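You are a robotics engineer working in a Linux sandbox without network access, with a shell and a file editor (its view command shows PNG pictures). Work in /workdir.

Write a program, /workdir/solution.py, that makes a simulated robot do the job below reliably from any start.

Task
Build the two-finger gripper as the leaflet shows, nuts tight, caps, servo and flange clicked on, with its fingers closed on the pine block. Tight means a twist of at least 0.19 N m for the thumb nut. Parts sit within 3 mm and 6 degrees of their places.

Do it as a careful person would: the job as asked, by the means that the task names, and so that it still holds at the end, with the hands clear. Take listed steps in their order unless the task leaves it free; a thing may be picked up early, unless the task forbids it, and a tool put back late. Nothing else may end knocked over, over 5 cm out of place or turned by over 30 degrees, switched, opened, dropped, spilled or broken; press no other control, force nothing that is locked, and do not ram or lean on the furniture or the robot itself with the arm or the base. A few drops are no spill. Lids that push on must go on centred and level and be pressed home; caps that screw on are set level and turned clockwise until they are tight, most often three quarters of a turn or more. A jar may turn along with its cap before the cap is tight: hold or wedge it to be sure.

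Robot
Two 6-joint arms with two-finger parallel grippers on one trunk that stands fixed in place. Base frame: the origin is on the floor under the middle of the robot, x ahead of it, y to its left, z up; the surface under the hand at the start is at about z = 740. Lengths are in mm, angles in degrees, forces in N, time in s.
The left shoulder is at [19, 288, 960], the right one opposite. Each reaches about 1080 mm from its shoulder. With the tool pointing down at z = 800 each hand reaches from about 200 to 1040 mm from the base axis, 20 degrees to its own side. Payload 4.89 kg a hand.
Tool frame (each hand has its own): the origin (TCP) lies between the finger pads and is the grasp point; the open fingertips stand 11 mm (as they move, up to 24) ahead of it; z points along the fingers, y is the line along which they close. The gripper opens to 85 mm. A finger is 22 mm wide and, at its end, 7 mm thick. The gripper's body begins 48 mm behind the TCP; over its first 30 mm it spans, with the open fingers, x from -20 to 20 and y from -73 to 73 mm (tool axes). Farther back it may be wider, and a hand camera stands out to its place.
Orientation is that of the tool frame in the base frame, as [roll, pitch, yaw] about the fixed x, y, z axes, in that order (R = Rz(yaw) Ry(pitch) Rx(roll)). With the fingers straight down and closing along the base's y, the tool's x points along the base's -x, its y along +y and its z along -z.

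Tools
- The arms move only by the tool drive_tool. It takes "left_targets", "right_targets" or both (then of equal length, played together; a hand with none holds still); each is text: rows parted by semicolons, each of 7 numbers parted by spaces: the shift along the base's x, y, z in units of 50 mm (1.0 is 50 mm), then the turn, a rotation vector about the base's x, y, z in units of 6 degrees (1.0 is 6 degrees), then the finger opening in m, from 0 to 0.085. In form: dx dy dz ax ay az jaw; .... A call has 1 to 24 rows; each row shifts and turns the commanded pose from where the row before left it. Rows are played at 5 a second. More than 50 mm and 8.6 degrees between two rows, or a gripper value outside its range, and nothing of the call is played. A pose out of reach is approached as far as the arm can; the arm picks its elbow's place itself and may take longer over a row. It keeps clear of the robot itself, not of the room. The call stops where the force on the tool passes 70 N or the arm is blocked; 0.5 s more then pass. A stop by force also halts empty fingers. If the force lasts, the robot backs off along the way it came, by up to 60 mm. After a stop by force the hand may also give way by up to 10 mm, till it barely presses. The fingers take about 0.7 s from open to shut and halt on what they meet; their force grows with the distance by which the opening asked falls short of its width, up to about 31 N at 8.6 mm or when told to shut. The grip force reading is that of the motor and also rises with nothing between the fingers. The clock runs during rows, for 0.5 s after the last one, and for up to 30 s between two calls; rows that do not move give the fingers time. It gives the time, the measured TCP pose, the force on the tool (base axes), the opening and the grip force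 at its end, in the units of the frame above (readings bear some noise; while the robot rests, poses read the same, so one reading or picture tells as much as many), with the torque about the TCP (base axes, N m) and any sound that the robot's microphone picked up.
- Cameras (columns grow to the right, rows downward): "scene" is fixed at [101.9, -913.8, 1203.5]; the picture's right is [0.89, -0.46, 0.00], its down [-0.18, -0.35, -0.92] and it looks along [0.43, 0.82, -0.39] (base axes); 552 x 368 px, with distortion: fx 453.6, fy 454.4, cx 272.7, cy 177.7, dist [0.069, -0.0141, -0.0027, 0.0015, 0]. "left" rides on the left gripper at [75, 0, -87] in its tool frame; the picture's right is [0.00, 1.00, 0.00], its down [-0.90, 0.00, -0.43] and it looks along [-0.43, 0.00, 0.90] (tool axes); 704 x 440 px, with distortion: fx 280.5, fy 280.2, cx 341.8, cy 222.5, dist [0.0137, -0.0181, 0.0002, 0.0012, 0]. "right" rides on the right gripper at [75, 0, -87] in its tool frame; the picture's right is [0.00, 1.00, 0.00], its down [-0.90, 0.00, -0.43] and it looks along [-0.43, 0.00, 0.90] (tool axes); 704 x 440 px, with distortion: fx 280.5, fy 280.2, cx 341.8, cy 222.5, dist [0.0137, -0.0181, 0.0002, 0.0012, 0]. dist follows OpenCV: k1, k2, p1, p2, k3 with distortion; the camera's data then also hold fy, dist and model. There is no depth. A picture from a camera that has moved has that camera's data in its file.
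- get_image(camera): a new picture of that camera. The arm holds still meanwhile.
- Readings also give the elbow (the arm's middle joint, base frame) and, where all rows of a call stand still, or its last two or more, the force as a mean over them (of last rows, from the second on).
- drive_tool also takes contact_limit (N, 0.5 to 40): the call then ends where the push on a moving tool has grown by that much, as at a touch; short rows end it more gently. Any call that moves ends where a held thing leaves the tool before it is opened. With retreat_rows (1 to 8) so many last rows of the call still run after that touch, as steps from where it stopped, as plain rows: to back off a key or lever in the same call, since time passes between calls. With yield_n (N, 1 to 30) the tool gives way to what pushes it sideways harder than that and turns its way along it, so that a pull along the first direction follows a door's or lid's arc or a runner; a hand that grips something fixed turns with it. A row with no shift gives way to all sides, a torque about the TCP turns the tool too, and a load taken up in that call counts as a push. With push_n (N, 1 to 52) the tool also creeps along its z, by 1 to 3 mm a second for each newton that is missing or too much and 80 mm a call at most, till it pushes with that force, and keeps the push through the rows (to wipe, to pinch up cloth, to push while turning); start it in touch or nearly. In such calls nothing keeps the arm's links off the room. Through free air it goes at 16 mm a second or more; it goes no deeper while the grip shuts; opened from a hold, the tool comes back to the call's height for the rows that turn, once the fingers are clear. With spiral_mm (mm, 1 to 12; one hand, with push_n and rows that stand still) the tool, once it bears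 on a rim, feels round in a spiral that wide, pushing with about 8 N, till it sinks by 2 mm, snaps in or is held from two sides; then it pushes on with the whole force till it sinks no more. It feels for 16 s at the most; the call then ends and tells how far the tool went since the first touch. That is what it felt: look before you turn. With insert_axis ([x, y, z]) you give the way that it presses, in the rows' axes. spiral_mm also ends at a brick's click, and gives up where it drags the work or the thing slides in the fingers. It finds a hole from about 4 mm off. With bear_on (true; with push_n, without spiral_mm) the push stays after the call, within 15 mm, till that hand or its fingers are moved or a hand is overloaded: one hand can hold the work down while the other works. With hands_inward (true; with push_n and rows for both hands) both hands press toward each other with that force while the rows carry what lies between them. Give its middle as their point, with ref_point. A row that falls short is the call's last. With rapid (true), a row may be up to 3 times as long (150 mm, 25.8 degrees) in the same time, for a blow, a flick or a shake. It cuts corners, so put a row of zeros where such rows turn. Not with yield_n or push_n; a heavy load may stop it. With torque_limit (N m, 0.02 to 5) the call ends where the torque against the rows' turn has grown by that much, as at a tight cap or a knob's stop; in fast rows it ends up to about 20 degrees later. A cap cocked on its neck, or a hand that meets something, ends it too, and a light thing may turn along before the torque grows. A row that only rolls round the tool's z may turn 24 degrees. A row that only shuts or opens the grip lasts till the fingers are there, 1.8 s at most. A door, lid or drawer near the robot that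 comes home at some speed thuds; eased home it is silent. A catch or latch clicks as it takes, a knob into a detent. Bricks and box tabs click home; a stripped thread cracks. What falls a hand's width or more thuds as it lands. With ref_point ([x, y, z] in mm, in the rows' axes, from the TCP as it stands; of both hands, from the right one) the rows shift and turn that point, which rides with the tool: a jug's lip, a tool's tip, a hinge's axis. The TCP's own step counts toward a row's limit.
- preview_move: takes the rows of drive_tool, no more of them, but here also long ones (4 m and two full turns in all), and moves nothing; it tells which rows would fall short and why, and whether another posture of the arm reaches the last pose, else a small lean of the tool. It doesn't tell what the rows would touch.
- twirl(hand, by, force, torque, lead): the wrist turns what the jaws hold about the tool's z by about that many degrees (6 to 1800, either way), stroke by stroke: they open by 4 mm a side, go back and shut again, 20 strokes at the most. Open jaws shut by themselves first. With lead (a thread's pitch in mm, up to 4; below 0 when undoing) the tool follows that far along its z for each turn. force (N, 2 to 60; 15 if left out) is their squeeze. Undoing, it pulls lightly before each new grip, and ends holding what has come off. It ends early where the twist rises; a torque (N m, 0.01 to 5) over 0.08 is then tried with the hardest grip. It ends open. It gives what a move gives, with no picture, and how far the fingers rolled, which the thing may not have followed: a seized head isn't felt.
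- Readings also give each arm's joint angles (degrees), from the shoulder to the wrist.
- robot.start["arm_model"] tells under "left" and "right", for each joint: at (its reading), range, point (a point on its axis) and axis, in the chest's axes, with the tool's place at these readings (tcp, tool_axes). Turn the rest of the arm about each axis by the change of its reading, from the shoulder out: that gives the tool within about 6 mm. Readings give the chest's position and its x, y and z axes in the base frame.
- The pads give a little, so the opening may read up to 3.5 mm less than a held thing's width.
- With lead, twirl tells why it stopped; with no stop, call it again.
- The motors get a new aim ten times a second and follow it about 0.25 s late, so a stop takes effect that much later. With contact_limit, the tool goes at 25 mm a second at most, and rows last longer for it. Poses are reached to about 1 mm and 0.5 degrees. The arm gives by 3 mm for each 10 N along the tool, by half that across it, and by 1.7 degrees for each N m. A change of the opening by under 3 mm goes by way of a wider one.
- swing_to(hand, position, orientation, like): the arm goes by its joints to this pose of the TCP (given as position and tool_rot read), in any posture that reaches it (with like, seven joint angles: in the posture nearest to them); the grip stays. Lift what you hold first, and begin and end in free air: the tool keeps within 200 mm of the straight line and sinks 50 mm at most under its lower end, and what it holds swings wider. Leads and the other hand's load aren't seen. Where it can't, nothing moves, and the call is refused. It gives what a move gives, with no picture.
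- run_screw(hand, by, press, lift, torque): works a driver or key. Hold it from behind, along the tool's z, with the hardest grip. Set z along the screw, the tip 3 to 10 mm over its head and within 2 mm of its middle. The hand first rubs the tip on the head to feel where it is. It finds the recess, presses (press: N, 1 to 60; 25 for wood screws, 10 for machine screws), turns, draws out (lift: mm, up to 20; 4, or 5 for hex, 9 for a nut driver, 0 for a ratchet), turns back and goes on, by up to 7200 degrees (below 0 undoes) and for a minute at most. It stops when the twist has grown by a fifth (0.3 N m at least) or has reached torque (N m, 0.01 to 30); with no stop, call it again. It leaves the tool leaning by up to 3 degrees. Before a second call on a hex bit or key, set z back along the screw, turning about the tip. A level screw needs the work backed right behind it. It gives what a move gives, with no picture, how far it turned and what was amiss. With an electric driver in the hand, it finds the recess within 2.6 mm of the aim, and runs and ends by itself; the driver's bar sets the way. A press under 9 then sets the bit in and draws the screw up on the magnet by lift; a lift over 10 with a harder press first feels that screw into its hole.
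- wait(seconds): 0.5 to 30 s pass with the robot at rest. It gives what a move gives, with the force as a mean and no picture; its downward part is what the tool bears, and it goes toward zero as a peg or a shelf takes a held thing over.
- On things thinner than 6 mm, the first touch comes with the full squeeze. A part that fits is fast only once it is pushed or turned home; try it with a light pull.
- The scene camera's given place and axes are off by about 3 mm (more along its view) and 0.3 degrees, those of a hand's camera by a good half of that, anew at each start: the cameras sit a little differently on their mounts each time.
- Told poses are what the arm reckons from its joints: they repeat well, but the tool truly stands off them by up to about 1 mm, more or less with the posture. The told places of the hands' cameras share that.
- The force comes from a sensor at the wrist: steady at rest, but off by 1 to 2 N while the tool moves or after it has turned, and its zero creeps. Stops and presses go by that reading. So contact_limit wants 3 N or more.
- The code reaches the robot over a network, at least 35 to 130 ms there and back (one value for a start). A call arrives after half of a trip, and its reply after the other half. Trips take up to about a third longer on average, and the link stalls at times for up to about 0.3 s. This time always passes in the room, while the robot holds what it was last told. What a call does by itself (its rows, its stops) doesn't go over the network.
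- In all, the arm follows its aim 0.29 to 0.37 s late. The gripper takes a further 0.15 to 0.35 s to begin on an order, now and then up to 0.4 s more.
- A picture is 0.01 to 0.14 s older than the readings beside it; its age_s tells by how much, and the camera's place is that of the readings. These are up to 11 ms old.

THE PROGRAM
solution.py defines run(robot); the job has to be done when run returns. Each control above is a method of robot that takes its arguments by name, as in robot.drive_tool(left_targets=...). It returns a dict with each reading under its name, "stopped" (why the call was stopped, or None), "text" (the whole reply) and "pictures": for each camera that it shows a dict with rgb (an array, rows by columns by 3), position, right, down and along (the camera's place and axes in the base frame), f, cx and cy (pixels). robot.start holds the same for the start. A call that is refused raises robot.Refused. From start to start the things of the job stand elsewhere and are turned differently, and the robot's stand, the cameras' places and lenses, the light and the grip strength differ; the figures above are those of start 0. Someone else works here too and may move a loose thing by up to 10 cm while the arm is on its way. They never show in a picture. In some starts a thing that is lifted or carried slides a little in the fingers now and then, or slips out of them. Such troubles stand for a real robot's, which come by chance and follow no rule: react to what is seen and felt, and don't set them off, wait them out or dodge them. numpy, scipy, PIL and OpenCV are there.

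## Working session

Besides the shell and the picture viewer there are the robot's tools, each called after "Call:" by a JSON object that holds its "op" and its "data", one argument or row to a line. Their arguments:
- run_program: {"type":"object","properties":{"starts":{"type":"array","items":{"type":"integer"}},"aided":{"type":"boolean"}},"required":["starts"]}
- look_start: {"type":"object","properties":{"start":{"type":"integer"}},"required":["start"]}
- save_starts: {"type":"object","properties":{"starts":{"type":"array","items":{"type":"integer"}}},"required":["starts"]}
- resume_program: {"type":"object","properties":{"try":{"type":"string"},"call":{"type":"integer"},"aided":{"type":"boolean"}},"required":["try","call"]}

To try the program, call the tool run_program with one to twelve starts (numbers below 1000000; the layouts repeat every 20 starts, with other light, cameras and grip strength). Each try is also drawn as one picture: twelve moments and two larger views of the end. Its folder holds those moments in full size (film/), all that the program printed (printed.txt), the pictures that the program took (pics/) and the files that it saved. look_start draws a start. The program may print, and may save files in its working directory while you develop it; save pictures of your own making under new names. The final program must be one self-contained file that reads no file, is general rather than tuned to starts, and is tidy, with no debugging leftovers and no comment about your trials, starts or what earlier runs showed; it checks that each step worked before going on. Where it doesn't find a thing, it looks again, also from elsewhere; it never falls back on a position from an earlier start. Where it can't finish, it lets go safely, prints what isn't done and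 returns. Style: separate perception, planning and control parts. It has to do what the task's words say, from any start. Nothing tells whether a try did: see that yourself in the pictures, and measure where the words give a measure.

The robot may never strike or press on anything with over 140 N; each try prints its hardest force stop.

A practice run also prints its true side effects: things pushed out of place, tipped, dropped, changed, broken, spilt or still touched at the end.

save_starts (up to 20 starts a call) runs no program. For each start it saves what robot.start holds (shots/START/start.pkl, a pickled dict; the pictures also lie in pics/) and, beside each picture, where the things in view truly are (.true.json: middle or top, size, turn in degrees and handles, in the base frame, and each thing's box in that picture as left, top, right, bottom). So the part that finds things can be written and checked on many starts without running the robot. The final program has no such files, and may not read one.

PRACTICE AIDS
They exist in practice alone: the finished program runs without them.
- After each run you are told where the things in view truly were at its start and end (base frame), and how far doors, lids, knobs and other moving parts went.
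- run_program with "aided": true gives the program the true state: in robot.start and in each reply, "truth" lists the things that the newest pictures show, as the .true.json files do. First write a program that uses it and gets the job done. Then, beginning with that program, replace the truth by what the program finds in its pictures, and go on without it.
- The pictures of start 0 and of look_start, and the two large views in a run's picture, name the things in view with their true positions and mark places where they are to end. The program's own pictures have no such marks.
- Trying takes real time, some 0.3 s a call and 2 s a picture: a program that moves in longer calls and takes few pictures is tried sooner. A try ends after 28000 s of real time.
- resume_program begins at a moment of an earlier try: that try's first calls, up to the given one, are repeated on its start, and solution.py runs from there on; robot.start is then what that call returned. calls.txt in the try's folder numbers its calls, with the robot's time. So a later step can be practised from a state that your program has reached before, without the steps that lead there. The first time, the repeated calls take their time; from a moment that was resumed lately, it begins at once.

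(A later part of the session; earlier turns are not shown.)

Call:
{"op": "run_program", "data": {
  "starts": [136,137,138,139,140,141,142,143,144,145,146,147]
}}

```text
start 136: the program ran to its end; ended at 1134 s after 500 calls; force stops 0; side effects: none; picture: runs/039_start136/film.png
truly, at the start (base frame, mm): blue gear link middle [649.0, 341.0, 754.0], turned -3.0 degrees; plain link middle [715.0, 214.0, 754.0], turned -37.0 degrees; blue finger middle [422.0, 397.0, 756.0], turned 64.0 degrees; finger pad middle [605.0, 506.0, 752.0], turned -69.0 degrees; red gear link middle [735.0, -141.0, 754.0], turned -59.0 degrees; plain link middle [672.0, -274.0, 754.0], turned -39.0 degrees; red finger middle [448.0, -104.0, 756.0], turned -87.0 degrees; finger pad middle [465.0, -244.0, 752.0], turned -61.0 degrees; drive pinion middle [432.0, 60.0, 752.0], turned -95.0 degrees; gear cover middle [587.0, 603.0, 747.0], turned 9.0 degrees; pine block middle [475.0, -353.0, 786.0], turned 155.0 degrees; pivot cap middle [397.0, 148.0, 748.0], turned 117.0 degrees; pivot cap middle [418.0, 299.0, 748.0], turned -168.0 degrees; thumb nut middle [563.0, 324.0, 749.0], turned -94.0 degrees; pivot cap middle [740.0, -31.0, 748.0], turned 48.0 degrees; pivot cap middle [387.0, -81.0, 748.0], turned 44.0 degrees
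truly, at the end (base frame, mm): blue gear link middle [628.0, 124.0, 770.0], turned -60.0 degrees; plain link middle [569.0, 80.0, 770.0], turned -121.0 degrees; blue finger middle [640.0, 38.0, 782.0], turned -91.0 degrees; finger pad middle [632.0, -6.0, 788.0], turned 90.0 degrees; red gear link middle [562.0, 125.0, 770.0], turned -121.0 degrees; plain link middle [621.0, 79.0, 770.0], turned -60.0 degrees; red finger middle [549.0, 39.0, 782.0], turned -89.0 degrees; finger pad middle [557.0, -5.0, 788.0], turned -90.0 degrees; drive pinion middle [607.0, 177.0, 768.0], turned -10.0 degrees; gear cover middle [595.0, 152.0, 774.0], turned -90.0 degrees; pine block middle [594.0, -25.0, 796.0], turned 90.0 degrees; pivot cap middle [542.0, 93.0, 784.0], turned -172.0 degrees; pivot cap middle [554.0, 56.0, 784.0], turned 173.0 degrees; thumb nut middle [595.0, 222.0, 783.0], turned -45.0 degrees; pivot cap middle [634.0, 55.0, 784.0], turned 113.0 degrees; pivot cap middle [647.0, 92.0, 784.0], turned 34.0 degrees
calls 500 step end real 1663

start 137: the program ran to its end; ended at 1194 s after 522 calls; force stops 0; side effects: none; picture: runs/039_start137/film.png
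truly, at the start (base frame, mm): blue gear link middle [506.0, 327.0, 754.0], turned -91.0 degrees; plain link middle [329.0, 357.0, 754.0], turned 97.0 degrees; blue finger middle [569.0, 236.0, 756.0], turned -178.0 degrees; finger pad middle [680.0, 259.0, 752.0], turned 76.0 degrees; red gear link middle [535.0, -248.0, 754.0], turned -143.0 degrees; plain link middle [664.0, -83.0, 754.0], turned -48.0 degrees; red finger middle [488.0, -382.0, 756.0], turned -171.0 degrees; finger pad middle [364.0, -510.0, 752.0], turned -165.0 degrees; drive pinion middle [688.0, 106.0, 752.0], turned 27.0 degrees; gear cover middle [467.0, 472.0, 747.0], turned -140.0 degrees; pine block middle [615.0, -416.0, 786.0], turned 102.0 degrees; pivot cap middle [432.0, 236.0, 748.0], turned 174.0 degrees; pivot cap middle [424.0, -73.0, 748.0], turned 76.0 degrees; thumb nut middle [396.0, -151.0, 749.0], turned 34.0 degrees; pivot cap middle [386.0, -38.0, 748.0], turned 124.0 degrees; pivot cap middle [388.0, -458.0, 748.0], turned -55.0 degrees
truly, at the end (base frame, mm): blue gear link middle [578.0, 24.0, 770.0], turned -60.0 degrees; plain link middle [571.0, -21.0, 770.0], turned -60.0 degrees; blue finger middle [590.0, -62.0, 782.0], turned -90.0 degrees; finger pad middle [583.0, -106.0, 788.0], turned -90.0 degrees; red gear link middle [512.0, 25.0, 770.0], turned -121.0 degrees; plain link middle [519.0, -20.0, 770.0], turned -121.0 degrees; red finger middle [499.0, -61.0, 782.0], turned -89.0 degrees; finger pad middle [508.0, -105.0, 788.0], turned -90.0 degrees; gear cover middle [545.0, 52.0, 774.0], turned -90.0 degrees; pine block middle [545.0, -125.0, 796.0], turned 90.0 degrees; pivot cap middle [505.0, -44.0, 784.0], turned 155.0 degrees; pivot cap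 middle [585.0, -45.0, 784.0], turned 95.0 degrees; thumb nut middle [545.0, -18.0, 783.0], turned 33.0 degrees; pivot cap middle [493.0, -7.0, 784.0], turned 15.0 degrees; pivot cap middle [596.0, -8.0, 784.0], turned 39.0 degrees; thumb nut middle [545.0, 122.0, 783.0], turned -44.0 degrees
calls 522 step end real 1706

start 138: the program ran to its end; ended at 1279 s after 537 calls; force stops 0; side effects: none; picture: runs/039_start138/film.png
truly, at the start (base frame, mm): blue gear link middle [711.0, 389.0, 754.0], turned -9.0 degrees; plain link middle [362.0, 262.0, 754.0], turned 154.0 degrees; blue finger middle [508.0, 283.0, 756.0], turned 167.0 degrees; finger pad middle [374.0, 322.0, 752.0], turned 93.0 degrees; red gear link middle [640.0, -367.0, 754.0], turned -102.0 degrees; plain link middle [510.0, -321.0, 754.0], turned 10.0 degrees; red finger middle [398.0, -464.0, 756.0], turned 96.0 degrees; finger pad middle [548.0, -182.0, 752.0], turned 14.0 degrees; drive pinion middle [369.0, -224.0, 752.0], turned 116.0 degrees; gear cover middle [602.0, 561.0, 747.0], turned -50.0 degrees; pine block middle [504.0, -452.0, 786.0], turned 180.0 degrees; pivot cap middle [386.0, 382.0, 748.0], turned 71.0 degrees; pivot cap middle [392.0, 203.0, 748.0], turned 155.0 degrees; thumb nut middle [620.0, 281.0, 749.0], turned 154.0 degrees; pivot cap middle [456.0, -219.0, 748.0], turned -17.0 degrees; pivot cap middle [355.0, -147.0, 748.0], turned 153.0 degrees
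truly, at the end (base frame, mm): blue gear link middle [578.0, 74.0, 770.0], turned -59.0 degrees; plain link middle [571.0, 30.0, 770.0], turned -59.0 degrees; blue finger middle [591.0, -11.0, 782.0], turned -91.0 degrees; finger pad middle [583.0, -55.0, 788.0], turned -90.0 degrees; red gear link middle [512.0, 75.0, 770.0], turned -121.0 degrees; plain link middle [519.0, 30.0, 770.0], turned -120.0 degrees; red finger middle [500.0, -11.0, 782.0], turned -89.0 degrees; finger pad middle [508.0, -55.0, 788.0], turned 90.0 degrees; gear cover middle [545.0, 102.0, 774.0], turned -90.0 degrees; pine block middle [545.0, -75.0, 796.0], turned 90.0 degrees; pivot cap middle [505.0, 6.0, 784.0], turned -24.0 degrees; pivot cap middle [493.0, 43.0, 784.0], turned -149.0 degrees; thumb nut middle [545.0, 172.0, 783.0], turned -165.0 degrees; pivot cap middle [597.0, 43.0, 784.0], turned 31.0 degrees; pivot cap middle [585.0, 6.0, 784.0], turned 127.0 degrees; thumb nut middle [545.0, 32.0, 783.0], turned 91.0 degrees
calls 537 step end real 1767

start 139: the program ran to its end; ended at 1249 s after 556 calls; force stops 0; side effects: none; picture: runs/039_start139/film.png
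truly, at the start (base frame, mm): blue gear link middle [697.0, 488.0, 754.0], turned 65.0 degrees; plain link middle [388.0, 449.0, 754.0], turned 79.0 degrees; blue finger middle [531.0, 424.0, 756.0], turned 56.0 degrees; finger pad middle [398.0, 207.0, 752.0], turned 109.0 degrees; red gear link middle [594.0, -243.0, 754.0], turned -16.0 degrees; plain link middle [459.0, -331.0, 754.0], turned -66.0 degrees; red finger middle [669.0, -431.0, 756.0], turned 86.0 degrees; finger pad middle [525.0, -169.0, 752.0], turned -179.0 degrees; drive pinion middle [713.0, 56.0, 752.0], turned 56.0 degrees; gear cover middle [516.0, 582.0, 747.0], turned 29.0 degrees; pine block middle [422.0, -195.0, 786.0], turned -164.0 degrees; pivot cap middle [728.0, 207.0, 748.0], turned -66.0 degrees; pivot cap middle [443.0, 391.0, 748.0], turned -73.0 degrees; thumb nut middle [787.0, 349.0, 749.0], turned -176.0 degrees; pivot cap middle [462.0, 37.0, 748.0], turned 43.0 degrees; pivot cap middle [430.0, -67.0, 748.0], turned 152.0 degrees
truly, at the end (base frame, mm): blue gear link middle [628.0, 124.0, 770.0], turned -59.0 degrees; plain link middle [569.0, 79.0, 770.0], turned -120.0 degrees; blue finger middle [641.0, 39.0, 782.0], turned -90.0 degrees; finger pad middle [558.0, -5.0, 788.0], turned -90.0 degrees; red gear link middle [562.0, 124.0, 770.0], turned -120.0 degrees; plain link middle [621.0, 79.0, 770.0], turned -59.0 degrees; red finger middle [550.0, 39.0, 782.0], turned -89.0 degrees; finger pad middle [633.0, -5.0, 788.0], turned -90.0 degrees; drive pinion middle [607.0, 177.0, 768.0], turned 170.0 degrees; gear cover middle [595.0, 152.0, 774.0], turned -90.0 degrees; pine block middle [595.0, -25.0, 796.0], turned -90.0 degrees; pivot cap middle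 [636.0, 56.0, 784.0], turned -61.0 degrees; pivot cap middle [555.0, 56.0, 784.0], turned -74.0 degrees; thumb nut middle [595.0, 82.0, 783.0], turned 131.0 degrees; pivot cap middle [543.0, 93.0, 784.0], turned 115.0 degrees; pivot cap middle [647.0, 93.0, 784.0], turned 158.0 degrees
calls 556 step end real 1822

start 140: the program ran to its end; ended at 1266 s after 525 calls; force stops 0; side effects: none; picture: runs/039_start140/film.png
truly, at the start (base frame, mm): blue gear link middle [634.0, 258.0, 754.0], turned -97.0 degrees; plain link middle [645.0, 94.0, 754.0], turned 78.0 degrees; blue finger middle [379.0, 376.0, 756.0], turned -88.0 degrees; finger pad middle [443.0, 510.0, 752.0], turned -44.0 degrees; red gear link middle [599.0, -393.0, 754.0], turned 5.0 degrees; plain link middle [332.0, -60.0, 754.0], turned -9.0 degrees; red finger middle [505.0, -260.0, 756.0], turned 20.0 degrees; finger pad middle [466.0, -497.0, 752.0], turned 132.0 degrees; drive pinion middle [352.0, -118.0, 752.0], turned 160.0 degrees; gear cover middle [626.0, 419.0, 747.0], turned -154.0 degrees; pine block middle [453.0, -404.0, 786.0], turned -92.0 degrees; pivot cap middle [360.0, 9.0, 748.0], turned 128.0 degrees; pivot cap middle [361.0, 193.0, 748.0], turned 32.0 degrees; thumb nut middle [392.0, -206.0, 749.0], turned 164.0 degrees; pivot cap middle [369.0, -302.0, 748.0], turned -111.0 degrees; pivot cap middle [601.0, -325.0, 748.0], turned -31.0 degrees
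truly, at the end (base frame, mm): blue gear link middle [528.0, 74.0, 770.0], turned -59.0 degrees; plain link middle [521.0, 29.0, 770.0], turned -60.0 degrees; blue finger middle [540.0, -11.0, 782.0], turned -91.0 degrees; finger pad middle [457.0, -55.0, 788.0], turned 90.0 degrees; red gear link middle [462.0, 75.0, 770.0], turned -121.0 degrees; plain link middle [469.0, 30.0, 770.0], turned -121.0 degrees; red finger middle [449.0, -11.0, 782.0], turned -90.0 degrees; gear cover middle [495.0, 102.0, 774.0], turned -90.0 degrees; pine block middle [494.0, -75.0, 796.0], turned -90.0 degrees; pivot cap middle [443.0, 43.0, 784.0], turned -161.0 degrees; pivot cap middle [455.0, 6.0, 784.0], turned 43.0 degrees; thumb nut middle [495.0, 172.0, 783.0], turned -178.0 degrees; pivot cap middle [547.0, 43.0, 784.0], turned -90.0 degrees; pivot cap middle [534.0, 6.0, 784.0], turned 20.0 degrees; thumb nut middle [495.0, 32.0, 783.0], turned -81.0 degrees; servo motor middle [507.0, 117.0, 796.0], turned -90.0 degrees
calls 525 step end real 1823

start 141: the program ran to its end; ended at 1260 s after 542 calls; force stops 0; side effects: none; picture: runs/039_start141/film.png
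truly, at the start (base frame, mm): blue gear link middle [573.0, 322.0, 754.0], turned 66.0 degrees; plain link middle [736.0, 205.0, 754.0], turned 49.0 degrees; blue finger middle [426.0, 165.0, 756.0], turned -52.0 degrees; finger pad middle [639.0, 157.0, 752.0], turned 169.0 degrees; red gear link middle [426.0, -309.0, 754.0], turned 66.0 degrees; plain link middle [489.0, -498.0, 754.0], turned 19.0 degrees; red finger middle [437.0, -415.0, 756.0], turned -14.0 degrees; finger pad middle [510.0, -571.0, 752.0], turned -170.0 degrees; drive pinion middle [446.0, 309.0, 752.0], turned -40.0 degrees; gear cover middle [642.0, 482.0, 747.0], turned -172.0 degrees; pine block middle [683.0, -336.0, 786.0], turned 115.0 degrees; pivot cap middle [739.0, 139.0, 748.0], turned -163.0 degrees; pivot cap middle [593.0, 208.0, 748.0], turned 4.0 degrees; thumb nut middle [417.0, 255.0, 749.0], turned -7.0 degrees; pivot cap middle [384.0, -34.0, 748.0], turned 179.0 degrees; pivot cap middle [471.0, -17.0, 748.0], turned 3.0 degrees
truly, at the end (base frame, mm): blue gear link middle [628.0, -26.0, 770.0], turned -58.0 degrees; plain link middle [622.0, -71.0, 770.0], turned -58.0 degrees; blue finger middle [642.0, -111.0, 782.0], turned -90.0 degrees; finger pad middle [634.0, -155.0, 788.0], turned -90.0 degrees; red gear link middle [562.0, -26.0, 770.0], turned -121.0 degrees; plain link middle [569.0, -71.0, 770.0], turned -120.0 degrees; red finger middle [550.0, -112.0, 782.0], turned -89.0 degrees; finger pad middle [558.0, -156.0, 788.0], turned -90.0 degrees; gear cover middle [595.0, 2.0, 774.0], turned -90.0 degrees; pine block middle [596.0, -175.0, 796.0], turned 90.0 degrees; pivot cap middle [636.0, -94.0, 784.0], turned 54.0 degrees; pivot cap middle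 [648.0, -57.0, 784.0], turned 56.0 degrees; thumb nut middle [595.0, 72.0, 783.0], turned -150.0 degrees; pivot cap middle [543.0, -57.0, 784.0], turned -110.0 degrees; pivot cap middle [555.0, -94.0, 784.0], turned 15.0 degrees; thumb nut middle [595.0, -68.0, 783.0], turned 52.0 degrees
calls 542 step end real 1818

start 142: the program ran to its end; ended at 1451 s after 614 calls; force stops 0; side effects: none; picture: runs/039_start142/film.png
truly, at the start (base frame, mm): blue gear link middle [836.0, 249.0, 754.0], turned -19.0 degrees; plain link middle [414.0, 3.0, 754.0], turned 24.0 degrees; blue finger middle [588.0, 257.0, 756.0], turned -67.0 degrees; finger pad middle [395.0, -95.0, 752.0], turned -25.0 degrees; red gear link middle [459.0, -535.0, 754.0], turned 65.0 degrees; plain link middle [732.0, -352.0, 754.0], turned 71.0 degrees; red finger middle [467.0, -375.0, 756.0], turned 69.0 degrees; finger pad middle [588.0, -393.0, 752.0], turned 104.0 degrees; drive pinion middle [535.0, -275.0, 752.0], turned -99.0 degrees; gear cover middle [648.0, 446.0, 747.0], turned -83.0 degrees; pine block middle [613.0, -481.0, 786.0], turned -170.0 degrees; pivot cap middle [412.0, 215.0, 748.0], turned 119.0 degrees; pivot cap middle [694.0, 237.0, 748.0], turned 35.0 degrees; thumb nut middle [493.0, 308.0, 749.0], turned -70.0 degrees; pivot cap middle [586.0, -277.0, 748.0], turned -18.0 degrees; pivot cap middle [400.0, -346.0, 748.0], turned 176.0 degrees
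truly, at the end (base frame, mm): blue gear link middle [628.0, -26.0, 770.0], turned -59.0 degrees; plain link middle [569.0, -71.0, 770.0], turned -120.0 degrees; blue finger middle [641.0, -111.0, 782.0], turned -91.0 degrees; finger pad middle [633.0, -156.0, 788.0], turned -90.0 degrees; red gear link middle [562.0, -26.0, 770.0], turned -120.0 degrees; plain link middle [621.0, -71.0, 770.0], turned -59.0 degrees; red finger middle [550.0, -112.0, 782.0], turned -89.0 degrees; finger pad middle [558.0, -156.0, 788.0], turned 90.0 degrees; gear cover middle [595.0, 2.0, 774.0], turned -90.0 degrees; pine block middle [596.0, -175.0, 796.0], turned -90.0 degrees; pivot cap middle [647.0, -57.0, 784.0], turned 168.0 degrees; pivot cap middle [636.0, -94.0, 784.0], turned 10.0 degrees; thumb nut middle [595.0, 72.0, 783.0], turned -45.0 degrees; pivot cap middle [555.0, -95.0, 784.0], turned 69.0 degrees; pivot cap middle [543.0, -58.0, 784.0], turned -127.0 degrees; thumb nut middle [595.0, -68.0, 783.0], turned 153.0 degrees
calls 614 step end real 2037

start 143: the program ran to its end; ended at 1724 s after 814 calls; force stops 0; side effects: none; picture: runs/039_start143/film.png
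truly, at the start (base frame, mm): blue gear link middle [619.0, 290.0, 754.0], turned -122.0 degrees; plain link middle [277.0, 235.0, 754.0], turned -96.0 degrees; blue finger middle [385.0, 208.0, 756.0], turned 179.0 degrees; finger pad middle [523.0, 271.0, 752.0], turned 28.0 degrees; red gear link middle [633.0, -310.0, 754.0], turned 46.0 degrees; plain link middle [376.0, -200.0, 754.0], turned -56.0 degrees; red finger middle [416.0, -402.0, 756.0], turned -106.0 degrees; finger pad middle [310.0, -325.0, 752.0], turned 118.0 degrees; drive pinion middle [349.0, 86.0, 752.0], turned -88.0 degrees; gear cover middle [401.0, 355.0, 747.0], turned -144.0 degrees; pine block middle [653.0, -507.0, 786.0], turned 2.0 degrees; pivot cap middle [638.0, 16.0, 748.0], turned -140.0 degrees; pivot cap middle [497.0, 169.0, 748.0], turned -98.0 degrees; thumb nut middle [616.0, 128.0, 749.0], turned 143.0 degrees; pivot cap middle [385.0, -33.0, 748.0], turned -130.0 degrees; pivot cap middle [366.0, -139.0, 748.0], turned 51.0 degrees
truly, at the end (base frame, mm): blue gear link middle [531.0, -24.0, 770.0], turned -48.0 degrees; plain link middle [465.0, -67.0, 770.0], turned -132.0 degrees; blue finger middle [385.0, 208.0, 756.0], turned 179.0 degrees; finger pad middle [523.0, 271.0, 752.0], turned 28.0 degrees; red gear link middle [459.0, -23.0, 770.0], turned -132.0 degrees; plain link middle [536.0, -79.0, 770.0], turned 133.0 degrees; red finger middle [416.0, -402.0, 756.0], turned -106.0 degrees; finger pad middle [310.0, -325.0, 752.0], turned 118.0 degrees; drive pinion middle [507.0, 27.0, 768.0], turned -27.0 degrees; gear cover middle [423.0, 251.0, 754.0], turned -68.0 degrees; pine block middle [653.0, -507.0, 786.0], turned 2.0 degrees; pivot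 cap middle [638.0, 16.0, 748.0], turned -140.0 degrees; pivot cap middle [497.0, 169.0, 748.0], turned -98.0 degrees; thumb nut middle [616.0, 128.0, 749.0], turned 143.0 degrees; pivot cap middle [385.0, -33.0, 748.0], turned -130.0 degrees; pivot cap middle [366.0, -139.0, 748.0], turned 51.0 degrees
Stopped: the gear cover has slipped. Not done: mounting the gear cover, mounting the rear thumb nut, mounting the front thumb nut, mounting the flange, mounting the servo, mounting the red finger, mounting the blue finger, mounting the rear red cap, mounting the front red cap, mounting the rear blue cap, mounting the front blue cap, mounting the red pad, mounting the blue pad, mounting the pine block, closing the fingers.
calls 814 step gear cover real 2342

start 144: the program ran to its end; ended at 1187 s after 502 calls; force stops 0; side effects: none; picture: runs/039_start144/film.png
truly, at the start (base frame, mm): blue gear link middle [666.0, 301.0, 754.0], turned 8.0 degrees; plain link middle [580.0, 242.0, 754.0], turned 92.0 degrees; blue finger middle [494.0, 173.0, 756.0], turned -102.0 degrees; finger pad middle [413.0, 395.0, 752.0], turned -30.0 degrees; red gear link middle [661.0, -362.0, 754.0], turned -167.0 degrees; plain link middle [457.0, -537.0, 754.0], turned -161.0 degrees; red finger middle [527.0, -455.0, 756.0], turned -87.0 degrees; finger pad middle [474.0, -343.0, 752.0], turned -13.0 degrees; drive pinion middle [415.0, -105.0, 752.0], turned 158.0 degrees; gear cover middle [420.0, 193.0, 747.0], turned -89.0 degrees; pine block middle [729.0, -537.0, 786.0], turned 39.0 degrees; pivot cap middle [451.0, 47.0, 748.0], turned 22.0 degrees; pivot cap middle [598.0, 375.0, 748.0], turned 71.0 degrees; thumb nut middle [502.0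, 296.0, 749.0], turned -5.0 degrees; pivot cap middle [479.0, -11.0, 748.0], turned 174.0 degrees; pivot cap middle [475.0, -432.0, 748.0], turned -18.0 degrees
truly, at the end (base frame, mm): blue gear link middle [629.0, -75.0, 770.0], turned -59.0 degrees; plain link middle [621.0, -120.0, 770.0], turned -59.0 degrees; blue finger middle [641.0, -161.0, 782.0], turned -91.0 degrees; finger pad middle [632.0, -205.0, 788.0], turned 90.0 degrees; red gear link middle [562.0, -76.0, 770.0], turned -120.0 degrees; plain link middle [569.0, -121.0, 770.0], turned -120.0 degrees; red finger middle [550.0, -161.0, 782.0], turned -90.0 degrees; finger pad middle [557.0, -206.0, 788.0], turned 90.0 degrees; gear cover middle [595.0, -48.0, 774.0], turned -90.0 degrees; pine block middle [595.0, -225.0, 796.0], turned 90.0 degrees; pivot cap middle [635.0, -144.0, 784.0], turned -62.0 degrees; pivot cap middle [648.0, -107.0, 784.0], turned 33.0 degrees; thumb nut middle [595.0, 22.0, 783.0], turned 4.0 degrees; pivot cap middle [556.0, -145.0, 784.0], turned -129.0 degrees; pivot cap middle [544.0, -108.0, 784.0], turned 25.0 degrees; thumb nut middle [595.0, -118.0, 783.0], turned 149.0 degrees
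calls 502 step end real 1706

start 145: the program ran to its end; ended at 1110 s after 494 calls; force stops 0; side effects: none; picture: runs/039_start145/film.png
truly, at the start (base frame, mm): blue gear link middle [602.0, 268.0, 754.0], turned 118.0 degrees; plain link middle [662.0, -93.0, 754.0], turned -68.0 degrees; blue finger middle [433.0, 262.0, 756.0], turned -75.0 degrees; finger pad middle [394.0, 136.0, 752.0], turned 0.0 degrees; red gear link middle [619.0, -269.0, 754.0], turned -131.0 degrees; plain link middle [351.0, -253.0, 754.0], turned -90.0 degrees; red finger middle [577.0, -485.0, 756.0], turned 55.0 degrees; finger pad middle [392.0, -539.0, 752.0], turned 37.0 degrees; drive pinion middle [514.0, 277.0, 752.0], turned -75.0 degrees; gear cover middle [429.0, 433.0, 747.0], turned -20.0 degrees; pine block middle [436.0, -402.0, 786.0], turned 85.0 degrees; pivot cap middle [366.0, 298.0, 748.0], turned 41.0 degrees; pivot cap middle [353.0, 259.0, 748.0], turned -175.0 degrees; thumb nut middle [377.0, -56.0, 749.0], turned -78.0 degrees; pivot cap middle [407.0, -120.0, 748.0], turned 53.0 degrees; pivot cap middle [451.0, -282.0, 748.0], turned -66.0 degrees
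truly, at the end (base frame, mm): blue gear link middle [579.0, 24.0, 770.0], turned -58.0 degrees; plain link middle [571.0, -20.0, 770.0], turned -58.0 degrees; blue finger middle [591.0, -61.0, 782.0], turned -91.0 degrees; finger pad middle [583.0, -105.0, 788.0], turned 90.0 degrees; red gear link middle [512.0, 24.0, 770.0], turned -120.0 degrees; plain link middle [519.0, -21.0, 770.0], turned -120.0 degrees; red finger middle [500.0, -62.0, 782.0], turned -89.0 degrees; finger pad middle [508.0, -106.0, 788.0], turned 90.0 degrees; gear cover middle [545.0, 52.0, 774.0], turned -90.0 degrees; pine block middle [546.0, -125.0, 796.0], turned 90.0 degrees; pivot cap middle [506.0, -45.0, 784.0], turned -23.0 degrees; pivot cap middle [493.0, -8.0, 784.0], turned -134.0 degrees; thumb nut middle [545.0, -18.0, 783.0], turned -85.0 degrees; pivot cap middle [586.0, -44.0, 784.0], turned 74.0 degrees; pivot cap middle [598.0, -7.0, 784.0], turned -90.0 degrees; thumb nut middle [545.0, 122.0, 783.0], turned -114.0 degrees
calls 494 step end real 1624

start 146: the program ran to its end; ended at 1232 s after 508 calls; force stops 0; side effects: none; picture: runs/039_start146/film.png
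truly, at the start (base frame, mm): blue gear link middle [738.0, 332.0, 754.0], turned 31.0 degrees; plain link middle [727.0, 26.0, 754.0], turned 117.0 degrees; blue finger middle [537.0, 233.0, 756.0], turned -120.0 degrees; finger pad middle [400.0, -81.0, 752.0], turned 27.0 degrees; red gear link middle [699.0, -302.0, 754.0], turned -87.0 degrees; plain link middle [409.0, -183.0, 754.0], turned 90.0 degrees; red finger middle [691.0, -494.0, 756.0], turned -119.0 degrees; finger pad middle [452.0, 53.0, 752.0], turned 105.0 degrees; drive pinion middle [384.0, -277.0, 752.0], turned -137.0 degrees; gear cover middle [535.0, 417.0, 747.0], turned 142.0 degrees; pine block middle [516.0, -505.0, 786.0], turned -19.0 degrees; pivot cap middle [647.0, 181.0, 748.0], turned -54.0 degrees; pivot cap middle [390.0, 125.0, 748.0], turned 157.0 degrees; thumb nut middle [486.0, -141.0, 749.0], turned 162.0 degrees; pivot cap middle [368.0, -167.0, 748.0], turned -118.0 degrees; pivot cap middle [462.0, -378.0, 748.0], turned -33.0 degrees
truly, at the end (base frame, mm): blue gear link middle [628.0, -26.0, 770.0], turned -59.0 degrees; plain link middle [622.0, -71.0, 770.0], turned -58.0 degrees; blue finger middle [642.0, -111.0, 782.0], turned -90.0 degrees; finger pad middle [558.0, -156.0, 788.0], turned 90.0 degrees; red gear link middle [562.0, -26.0, 770.0], turned -120.0 degrees; plain link middle [569.0, -71.0, 770.0], turned -120.0 degrees; red finger middle [550.0, -112.0, 782.0], turned -89.0 degrees; finger pad middle [633.0, -155.0, 788.0], turned 90.0 degrees; drive pinion middle [607.0, 27.0, 768.0], turned -83.0 degrees; gear cover middle [595.0, 2.0, 774.0], turned -90.0 degrees; pine block middle [596.0, -175.0, 796.0], turned 90.0 degrees; pivot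 cap middle [636.0, -94.0, 784.0], turned -78.0 degrees; pivot cap middle [648.0, -57.0, 784.0], turned 87.0 degrees; thumb nut middle [595.0, -68.0, 783.0], turned 148.0 degrees; pivot cap middle [556.0, -95.0, 784.0], turned -135.0 degrees; pivot cap middle [543.0, -58.0, 784.0], turned 10.0 degrees
calls 508 step end real 1798

start 147: the program ran to its end; ended at 1337 s after 569 calls; force stops 0; side effects: none; picture: runs/039_start147/film.png
truly, at the start (base frame, mm): blue gear link middle [514.0, 304.0, 754.0], turned -6.0 degrees; plain link middle [639.0, 130.0, 754.0], turned -63.0 degrees; blue finger middle [354.0, 383.0, 756.0], turned 103.0 degrees; finger pad middle [345.0, 252.0, 752.0], turned -75.0 degrees; red gear link middle [602.0, -346.0, 754.0], turned -80.0 degrees; plain link middle [407.0, -335.0, 754.0], turned 126.0 degrees; red finger middle [411.0, -248.0, 756.0], turned 178.0 degrees; finger pad middle [289.0, -231.0, 752.0], turned 132.0 degrees; drive pinion middle [298.0, 122.0, 752.0], turned 108.0 degrees; gear cover middle [553.0, 427.0, 747.0], turned 166.0 degrees; pine block middle [451.0, -498.0, 786.0], turned -17.0 degrees; pivot cap middle [407.0, 360.0, 748.0], turned -92.0 degrees; pivot cap middle [564.0, 223.0, 748.0], turned 145.0 degrees; thumb nut middle [369.0, 32.0, 749.0], turned 81.0 degrees; pivot cap middle [393.0, 201.0, 748.0], turned 39.0 degrees; pivot cap middle [650.0, -210.0, 748.0], turned 43.0 degrees
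truly, at the end (base frame, mm): blue gear link middle [528.0, 24.0, 770.0], turned -59.0 degrees; plain link middle [521.0, -21.0, 770.0], turned -59.0 degrees; blue finger middle [541.0, -61.0, 782.0], turned -90.0 degrees; finger pad middle [533.0, -105.0, 788.0], turned 90.0 degrees; red gear link middle [462.0, 24.0, 770.0], turned -120.0 degrees; plain link middle [469.0, -21.0, 770.0], turned -120.0 degrees; red finger middle [450.0, -62.0, 782.0], turned -89.0 degrees; finger pad middle [458.0, -106.0, 788.0], turned 90.0 degrees; gear cover middle [495.0, 52.0, 774.0], turned -90.0 degrees; pine block middle [496.0, -125.0, 796.0], turned -90.0 degrees; pivot cap middle [547.0, -7.0, 784.0], turned -72.0 degrees; pivot cap middle [443.0, -8.0, 784.0], turned -174.0 degrees; thumb nut middle [495.0, 122.0, 783.0], turned 164.0 degrees; pivot cap middle [456.0, -45.0, 784.0], turned 66.0 degrees; pivot cap middle [536.0, -44.0, 784.0], turned 94.0 degrees; thumb nut middle [495.0, -18.0, 783.0], turned -119.0 degrees
calls 569 step end real 1867
```

```bash
cd /workdir; for d in runs/039_start*; do echo "$d: $(grep TROUBLE $d/trace.txt | sed 's/TROUBLE //; s/the //' | tr '\n' ';')"; grep ' finger [rb]' $d/trace.txt | tail -2 | tr '\n' ' '; echo; done
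```

```text
runs/039_start136: 
 finger red [31.6  0.1  1. ]  finger blue [30.12  0.55  1.  ] 
runs/039_start137: 126 plain link was put down;
 finger red [31.48  0.4   1.  ]  finger blue [29.67  0.67  1.  ] 
runs/039_start138: 299 red finger was put down;
 finger red [31.09  0.18  1.  ]  finger blue [30.79  0.82  1.  ] 
runs/039_start139: 79 blue gear link has slipped;267 flange was put down;
 finger red [30.37 -0.38  1.  ]  finger blue [31.24  0.84  1.  ] 
runs/039_start140: 235 flange was put down;
 finger red [31.18 -0.04  1.  ]  finger blue [30.46  0.76  1.  ] 
runs/039_start141: 
 finger red [30.96 -0.07  1.  ]  finger blue [31.82  1.21  1.  ] 
runs/039_start142: 83 blue gear link was put down;102 blue gear link has slipped;230 gear cover has slipped;255 gear cover was put down;
 finger red [30.38  0.18  1.  ]  finger blue [31.38  0.67  1.  ] 
runs/039_start143: 62 red gear link has shifted in the jaws;67 red gear link was put down;153 plain link was put down;228 gear cover has shifted in the jaws;230 gear cover has slipped;255 gear cover was put down;290 gear cover has shifted in the jaws;295 gear cover was put down;340 gear cover has shifted in the jaws;345 gear cover was put down;390 gear cover has shifted in the jaws;395 gear cover was put down;473 gear cover has shifted in the jaws;478 gear cover was put down;542 gear cover has shifted in the jaws;547 gear cover was put down;600 gear cover has shifted in the jaws;605 gear cover was put down;654 gear cover doesn't go home;659 gear cover was put down;703 gear cover has shifted in the jaws;708 gear cover was put down;752 gear cover has shifted in the jaws;757 gear cover was put down;783 gear cover has slipped;812 gear cover has slipped;812 gear cover has slipped;

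runs/039_start144: 
 finger red [30.2   0.08  1.  ]  finger blue [31.48  0.78  1.  ] 
runs/039_start145: 
 finger red [30.28  0.37  1.  ]  finger blue [31.78  0.48  1.  ] 
runs/039_start146: 
 finger red [30.44  0.49  1.  ]  finger blue [31.31  0.75  1.  ] 
runs/039_start147: 242 flange has shifted in the jaws;247 flange was put down;280 flange was put down;
 finger red [30.1   0.09  1.  ]  finger blue [30.96  0.53  1.  ] 
```

```bash
cd /workdir && ls && wc -l src/*.py && cat tr.sh && cat t15.py
```

```text
dev.py
devlib.py
ed.py
exp1.py
exp2.py
exp3.py
exp4.py
exp5.py
exp6.py
exp7.py
exp8.py
fitdev.py
make.py
mot.txt
pics
runs
shapes_dev.py
shots
solution.py
src
src_028
src_030
src_034
src_035
src_039
start0
t1.py
t10.py
t11.py
t12.py
t13.py
t14.py
t15.py
t16.py
t17.py
t18.py
t19.py
t2.py
t20.py
t21.py
t22.py
t23.py
t24.py
t25.py
t26.py
t27.py
t28.py
t29.py
t3.py
t30.py
t31.py
t32.py
t33.py
t34.py
t35.py
t36.py
t37.py
t38.py
t39.py
t4.py
t40.py
t41.py
t42.py
t43.py
t5.py
t6.py
t7.py
t8.py
t9.py
tiles.py
tmp
tr.sh
    15 src/a_head.py
   254 src/b_geom.py
   183 src/c_kit.py
   204 src/d_view.py
   276 src/e_find.py
    87 src/f_close.py
   190 src/f_lost.py
   129 src/g_plan.py
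   166 src/g_ways.py
   203 src/g_xgrasp.py
   232 src/h_arm.py
   138 src/i_work.py
   144 src/j_handle.py
   301 src/k_build.py
   111 src/z_dev.py
  2633 total
#!/bin/bash
# tr.sh RUN [FROM [TO]] : compact trace
f=runs/$1/trace.txt
if [ -n "$3" ]; then sed -n "/STEP $2/,/STEP $3/p" $f; elif [ -n "$2" ]; then sed -n "/STEP $2/,\$p" $f; else cat $f; fi | sed -e 's/ w\[0\. 0\. 0\.\]//; s/stopped in row \([0-9]*\) ([a-z]* hand): the force on the tool changed by as much as was asked; */r\1 /; s/stops so far: [0-9]*, the hardest at [0-9]* N *|*//; s/ M \[[^]]*\]//; s/contact_limit/cl/; s/  */ /g' | cut -c1-${W:-200}
from dev import *
ks=[int(k) for k in sys.argv[2:]]
import itertools
cnt=itertools.count()
V=runviews(sys.argv[1],lambda p:next(cnt) in ks)
ims=[(255*(V[k].rgb/255.)**.7).astype(np.uint8) for k in ks]
while len(ims)%2: ims.append(ims[0]*0)
Image.fromarray(np.vstack([np.hstack(ims[k:k+2]) for k in range(0,len(ims),2)])).save('tmp/a.png')
```

```bash
cd /workdir && cat src/k_build.py
```

```text
# ======================================================================================
# Control: the job
# ======================================================================================

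class Builder(Handler):
    TRIES = 14
    SEATED, ENGAGED = 1.5, 4.5
    NUT_LEAD, NUT_TORQUE, NUT_LEAST_TURN = 1.25, 0.26, 720.0

    # ---------------------------------------------------------------- mounting a part

    def look_at_load(self):
        """Takes a picture, and notes how the held part sits in the jaws."""
        view, load = self.arm.look(), self.arm.load
        held, support = follow_held(view, load.kind, load.held)
        if support < 0.33 or tilt_of(held) > 9:
            raise load.shifted()
        load.held = held
        return view

    def line_up(self, step, spin):
        """Looks at the held part and the bed; gives the hand's pose that seats the part."""
        view, scene, load = self.look_at_load(), self.scene, self.arm.load
        in_hand = [(load.kind.model, view.hand @ load.held)]
        bed = fit_bed(view, scene, in_hand)[0]
        for name in step.rests_on:
            T, support = fit_mounted(view, scene, bed, name, in_hand)
            if support > 0.4:
                scene.mounted[name].pose = T
        return bed @ step.seat(scene.mounted) @ pose(yaw=spin) @ inverse(load.held)

    def insert(self, step, goal):
        """Lowers the held part onto its seat, or a nut onto its thread; tells whether it got there."""
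        arm, snaps = self.arm, self.link.snaps

        def gap():
            return arm.pose[2, 3] - goal[2, 3]

        def home(within):
            return self.link.snaps > snaps if step.finish == "click" else gap() < within

        above = raised(goal, step.lead_in + 3)
        arm.go(above)
        arm.settle(above, UP, carry(arm.load.held, step.kind.model.bores), 0.45)
        arm.lower(gap() + 4, 7, 2)
        for force in {"drop": (15,), "click": (15, 23), "screw": ()}[step.finish]:
            if not home(self.SEATED):
                arm.lower(max(gap(), 0) + 0.4 * force, force, 1.5)
                arm.relax()
        if step.search and self.ENGAGED < gap() < step.lead_in - 1:
            arm.feel_round(step.search, 12)
        return home(step.lead_in + 1 if step.finish == "screw" else self.ENGAGED)

    def is_tight(self, width):
        """Tries the nut between the open jaws with the full grip."""
        arm = self.arm
        if arm.reach.wrist_turn(arm.pose) < -120:
            arm.go(arm.aim @ pose(yaw=45))
        unloaded, tight = arm.torque, False
        if arm.grip(width):
            missing = max(0.05, self.NUT_TORQUE - (arm.torque - unloaded))
            tight = not arm.play(straight(arm.aim, arm.aim @ pose(yaw=-20), 1, 1), torque_limit=missing)
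        arm.set_jaw(width + RELEASE)
        return tight

    def screw_down(self, step):
        """Turns the nut till it is tight; tells whether it ran down the thread first, else undoes it."""
        arm, width = self.arm, self.arm.load.width
        arm.relax()
        start, turned, stops = arm.pose[2, 3], 0.0, 0
        for _ in range(6):
            rolled, resisted = arm.twirl(1800, self.NUT_TORQUE, self.NUT_LEAD)
            turned, stops = turned + rolled, stops + resisted
            tight = resisted and (self.is_tight(width) or stops > 1)
            if tight:
                break
            if start - arm.pose[2, 3] > step.lead_in:
                arm.lift(start - arm.pose[2, 3] - step.lead_in + 2)
        cocked = tight and turned < self.NUT_LEAST_TURN
        if cocked:
            arm.twirl(-1800, 2 * self.NUT_TORQUE, -self.NUT_LEAD)
            arm.set_jaw(width + RELEASE)
        self.draw_back()
        return tight and not cocked

    def mount(self, step):
        arm, scene, load, snaps = self.arm, self.scene, self.arm.load, self.link.snaps
        seat = scene.bed @ step.seat(scene.mounted)
        spin = best_spin(arm.reach, step, seat, load.held, load.width, nearby(scene.obstacles(), seat[:2, 3], 260))[1]
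        if step.run_up:
            self.travel(seat @ pose(step.run_up, 0, 14, spin) @ inverse(load.held), stay_clear=True)
            self.look_at_load()
        goal = seat @ pose(yaw=spin) @ inverse(load.held)
        self.travel(raised(goal, step.lead_in + 15 + Load.SLIDE))
        for _ in range(3):
            arm.go(raised(goal, step.lead_in + 8), 5, contact_limit=12)
            if step.peek:
                arm.feel(step.peek * goal[:3, 0], 8)
            goal = self.line_up(step, spin)
            if self.insert(step, goal):
                break
        else:
            arm.go(raised(goal, step.lead_in + 20), 5, contact_limit=20)
            raise Trouble(f"the {step.name} doesn't go home")
        if step.finish == "screw":
            holds = self.screw_down(step)
        else:
            self.let_go()
            holds = step.finish == "drop" or self.link.snaps > snaps
        self.confirm(step, spin, goal, holds)

    def confirm(self, step, spin, goal, holds):
        """Looks at the part that the hand has just left at the goal, and counts it as mounted if it sits right."""
        scene, seat = self.scene, step.seat(self.scene.mounted)
        part = scene.mounted[step.name] = Thing(step.kind, seat @ pose(yaw=spin))
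        view = self.look_from(raised(goal, 55))
        bed = fit_bed(view, scene)[0]
        part.pose, support = fit_mounted(view, scene, bed, step.name)
        if step.finish == "drop":
            holds = support > max(0.42, support_if_propped(view, scene, bed, step.name, step.lead_in) - 0.06)
        if not holds:
            del scene.mounted[step.name]
            raise Lost(step.kind, carry(scene.bed @ seat, step.kind.model.middle), "doesn't sit right")

    # ---------------------------------------------------------------- putting things right

    def look_at_links(self):
        scene = self.scene
        for colour, side in SIDES:
            if not swinging_links(scene.mounted, colour):
                continue
            over = scene.bed @ pose(50, side * 65, 110)
            _, hand, goal = min(((reach.stretch(H) + abs(reach.wrist_turn(H)) / 60, hand, H)
                                 for hand, reach in self.reaches.items() for yaw in (-135, -90, -45)
                                 for H in [over @ pose(yaw=side * yaw) @ pose(20)] if reach.allows(H)),
                                key=lambda option: option[0])
            self.use(hand)
            view = self.look_from(goal)
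            bed = fit_bed(view, scene)[0]
            for links in swinging_links(scene.mounted, colour):
                mounted_at = functools.partial(swung, scene.mounted, links)
                angles = [yaw_of(scene.mounted[links[0]].pose), *range(0, side * 91, side * 5)]
                names = links + carried_by(scene.mounted, links)
                scene.mounted = mounted_at(fit_swing(view, bed, mounted_at, names, angles))

    def straighten_links(self):
        """Swings links that were knocked round back by their pins."""
        for attempt in range(8):
            self.look_at_links()
            wrong = link_out_of_line(self.scene.mounted, 0.15 * attempt)
            if wrong is None:
                return
            side, width, path = pin_grip(self.scene, self.reaches, *wrong)
            arm = self.use(side)
            if self.grip_at(path[0], width, 4):
                if arm.play(path[1:], contact_limit=12):
                    arm.settle(path[-1], UP, [(0, 0, -20)], 0.5)
                arm.set_jaw(width + RELEASE)
                self.draw_back()
        raise Trouble("the links can't be brought into line")

    def screw_in_place(self, step, height):
        """Grips a nut that stands on its thread, so high over its seat, and runs it down."""
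        scene, grasp = self.scene, next(mounting_grasps(NUT))
        seat, held = raised(scene.bed @ step.seat(scene.mounted), height), inverse(grasp.hand)
        points = nearby(scene.obstacles(), seat[:2, 3], 260)
        (_, spin), side = min((best_spin(reach, step, seat, held, grasp.width, points), side)
                              for side, reach in self.reaches.items())
        arm, goal = self.use(side), seat @ pose(yaw=spin) @ grasp.hand
        if not self.grip_at(goal, grasp.width, 6):
            raise Lost(NUT, carry(seat, NUT.model.middle), "couldn't be gripped on its stud")
        arm.load, arm.aim = Load(NUT, grasp.width, held), arm.pose
        self.confirm(step, spin, goal, self.screw_down(step))

    def finish_in_place(self, step):
        """Takes a part that has come to lie on its seat for mounted, a nut once it is run down; tells if it did."""
        scene, seat = self.scene, step.seat(self.scene.mounted)
        for thing in scene.all_of(step.kind) if step.finish != "click" else ():
            T = inverse(scene.bed) @ thing.pose
            if step.is_seated(T, scene.mounted):
                scene.loose.remove(thing)
                if step.finish == "screw":
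                    self.screw_in_place(step, T[2, 3] - seat[2, 3])
                else:
                    scene.mounted[step.name] = Thing(step.kind, pose(*T[:2, 3], seat[2, 3], yaw_of(T)))
                return True
        return False

    def do(self, step):
        """Mounts one part, and puts right whatever goes wrong; the links are checked then, and before a finger."""
        scene, planner = self.scene, PickPlanner(self.scene, self.reaches, step)
        doubtful, last = step.kind in (RED_FINGER, BLUE_FINGER), None
        for _ in range(self.TRIES):
            try:
                self.clear_up(planner)
                done = step.name in scene.mounted or self.finish_in_place(step)
                if doubtful and not any(map(scene.is_over_bed, scene.loose)):
                    self.straighten_links()
                    doubtful = False
                if done:
                    return
                pick = self.approach(step.kind, planner)
                self.take(pick, planner)
                if pick.direct:
                    self.mount(step)
                    return
            except DeadEnd:
                raise
            except Trouble as trouble:
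                doubtful, last = True, trouble
                if isinstance(trouble, Lost):
                    self.lost.append(trouble)
        raise DeadEnd(last or f"the {step.name} can't be taken so that it can be mounted")

    # ---------------------------------------------------------------- closing the fingers

    def push(self, points, side, yaw):
        """Takes the side of the shut jaws through points of the bed's frame, from outside inward."""
        arm, scene = self.arm, self.scene
        arm.jaw = 0.0
        path = [scene.bed @ pose(x, y + side * FINGER_SIZES[0][0], z + tip_reach(0), yaw) for x, y, z in points]
        back = backed_off(path[0], hand_boxes(0, 0), scene.obstacles())
        self.travel(back)
        if arm.go(path[0], 5, contact_limit=5):
            arm.play(path[1:], contact_limit=8)
            arm.go(path[0], 5)
        arm.go(back, 20)

    def inspect_finger(self, colour, side, yaw):
        """Looks down along the block's side; gives the link's angle, the pad's gap and whether the pad is there."""
        scene = self.scene
        view = self.look_from(scene.bed @ pose(115, side * 36, 125, yaw) @ pose(75))
        bed = fit_bed(view, scene)[0]
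        for name, changes in ((f"{colour} gear link", [pose(yaw=side * turn) for turn in range(-4, 17, 4)]),
                              ("pine block", [pose()]),
                              (f"{colour} pad", [pose(y=y) for y in range(-8, 9, 2)])):
            scene.mounted[name].pose, support = fit_mounted(view, scene, bed, name, (), changes)
        return side * yaw_of(scene.mounted[f"{colour} gear link"].pose), pad_gap(scene.mounted, colour), support > 0.47

    def close_fingers(self):
        """Swings the links shut by their caps, then lays both pads against the block."""
        scene = self.scene
        _, hand, yaw = min((reach.stretch(H) + abs(reach.wrist_turn(H)) / 30, hand, yaw)
                           for hand, reach in self.reaches.items() for yaw in (90, -90)
                           for H in [scene.bed @ pose(100, 0, 60, yaw)])
        self.use(hand)
        for colour, side in SIDES:
            self.push(cap_push(scene.mounted, colour, side), side, yaw)
            for other, sense in SIDES:
                scene.mounted = swung(scene.mounted, *swinging_links(scene.mounted, other), sense * (SHUT_ANGLE + 1))
        seen_shut = 0
        for turn, (colour, side) in enumerate(SIDES * 6):
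            angle, gap, seen = self.inspect_finger(colour, side, yaw)
            seen_shut = seen_shut + 1 if seen else 0
            if angle > SHUT_ANGLE + 2 + 0.2 * turn:
                seen_shut = 0
                self.push(cap_push(scene.mounted, colour, side), side, yaw)
            elif gap > 0.6 + 0.1 * turn:
                seen_shut = 0
                self.push(pad_push(scene.mounted, colour, side), side, yaw)
            if seen_shut == 2:
                return
        raise Trouble("the fingers aren't closed on the block")

    # ---------------------------------------------------------------- the whole

    def build(self, steps):
        for step in steps:
            self.do(step)

    def withdraw(self):
        """Leaves what the hand still holds on the table and takes both hands clear."""
        if self.arm.load:
            step = next(step for step in leaflet_steps() if step.kind is self.arm.load.kind)
            self.put_down(PickPlanner(self.scene, self.reaches, step))
        for arm in self.arms.values():
            self.park(arm)


def twice(action):
    try:
        action()
    except Trouble:
        action()


def run(robot):
    builder = Builder(robot)
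    try:
        twice(builder.prepare)
        builder.build(leaflet_steps())
        twice(builder.close_fingers)
    except (Trouble, ValueError, cv2.error) as trouble:
        mounted = builder.scene.mounted if builder.scene else {}
        left = [f"mounting the {step.name}" for step in leaflet_steps() if step.name not in mounted]
        print(f"Stopped: {trouble}. Not done: {', '.join(left + ['closing the fingers'])}.")
    try:
        if builder.scene:
            twice(builder.withdraw)
    except Trouble as trouble:
        print(f"The hands aren't clear: {trouble}.")
```

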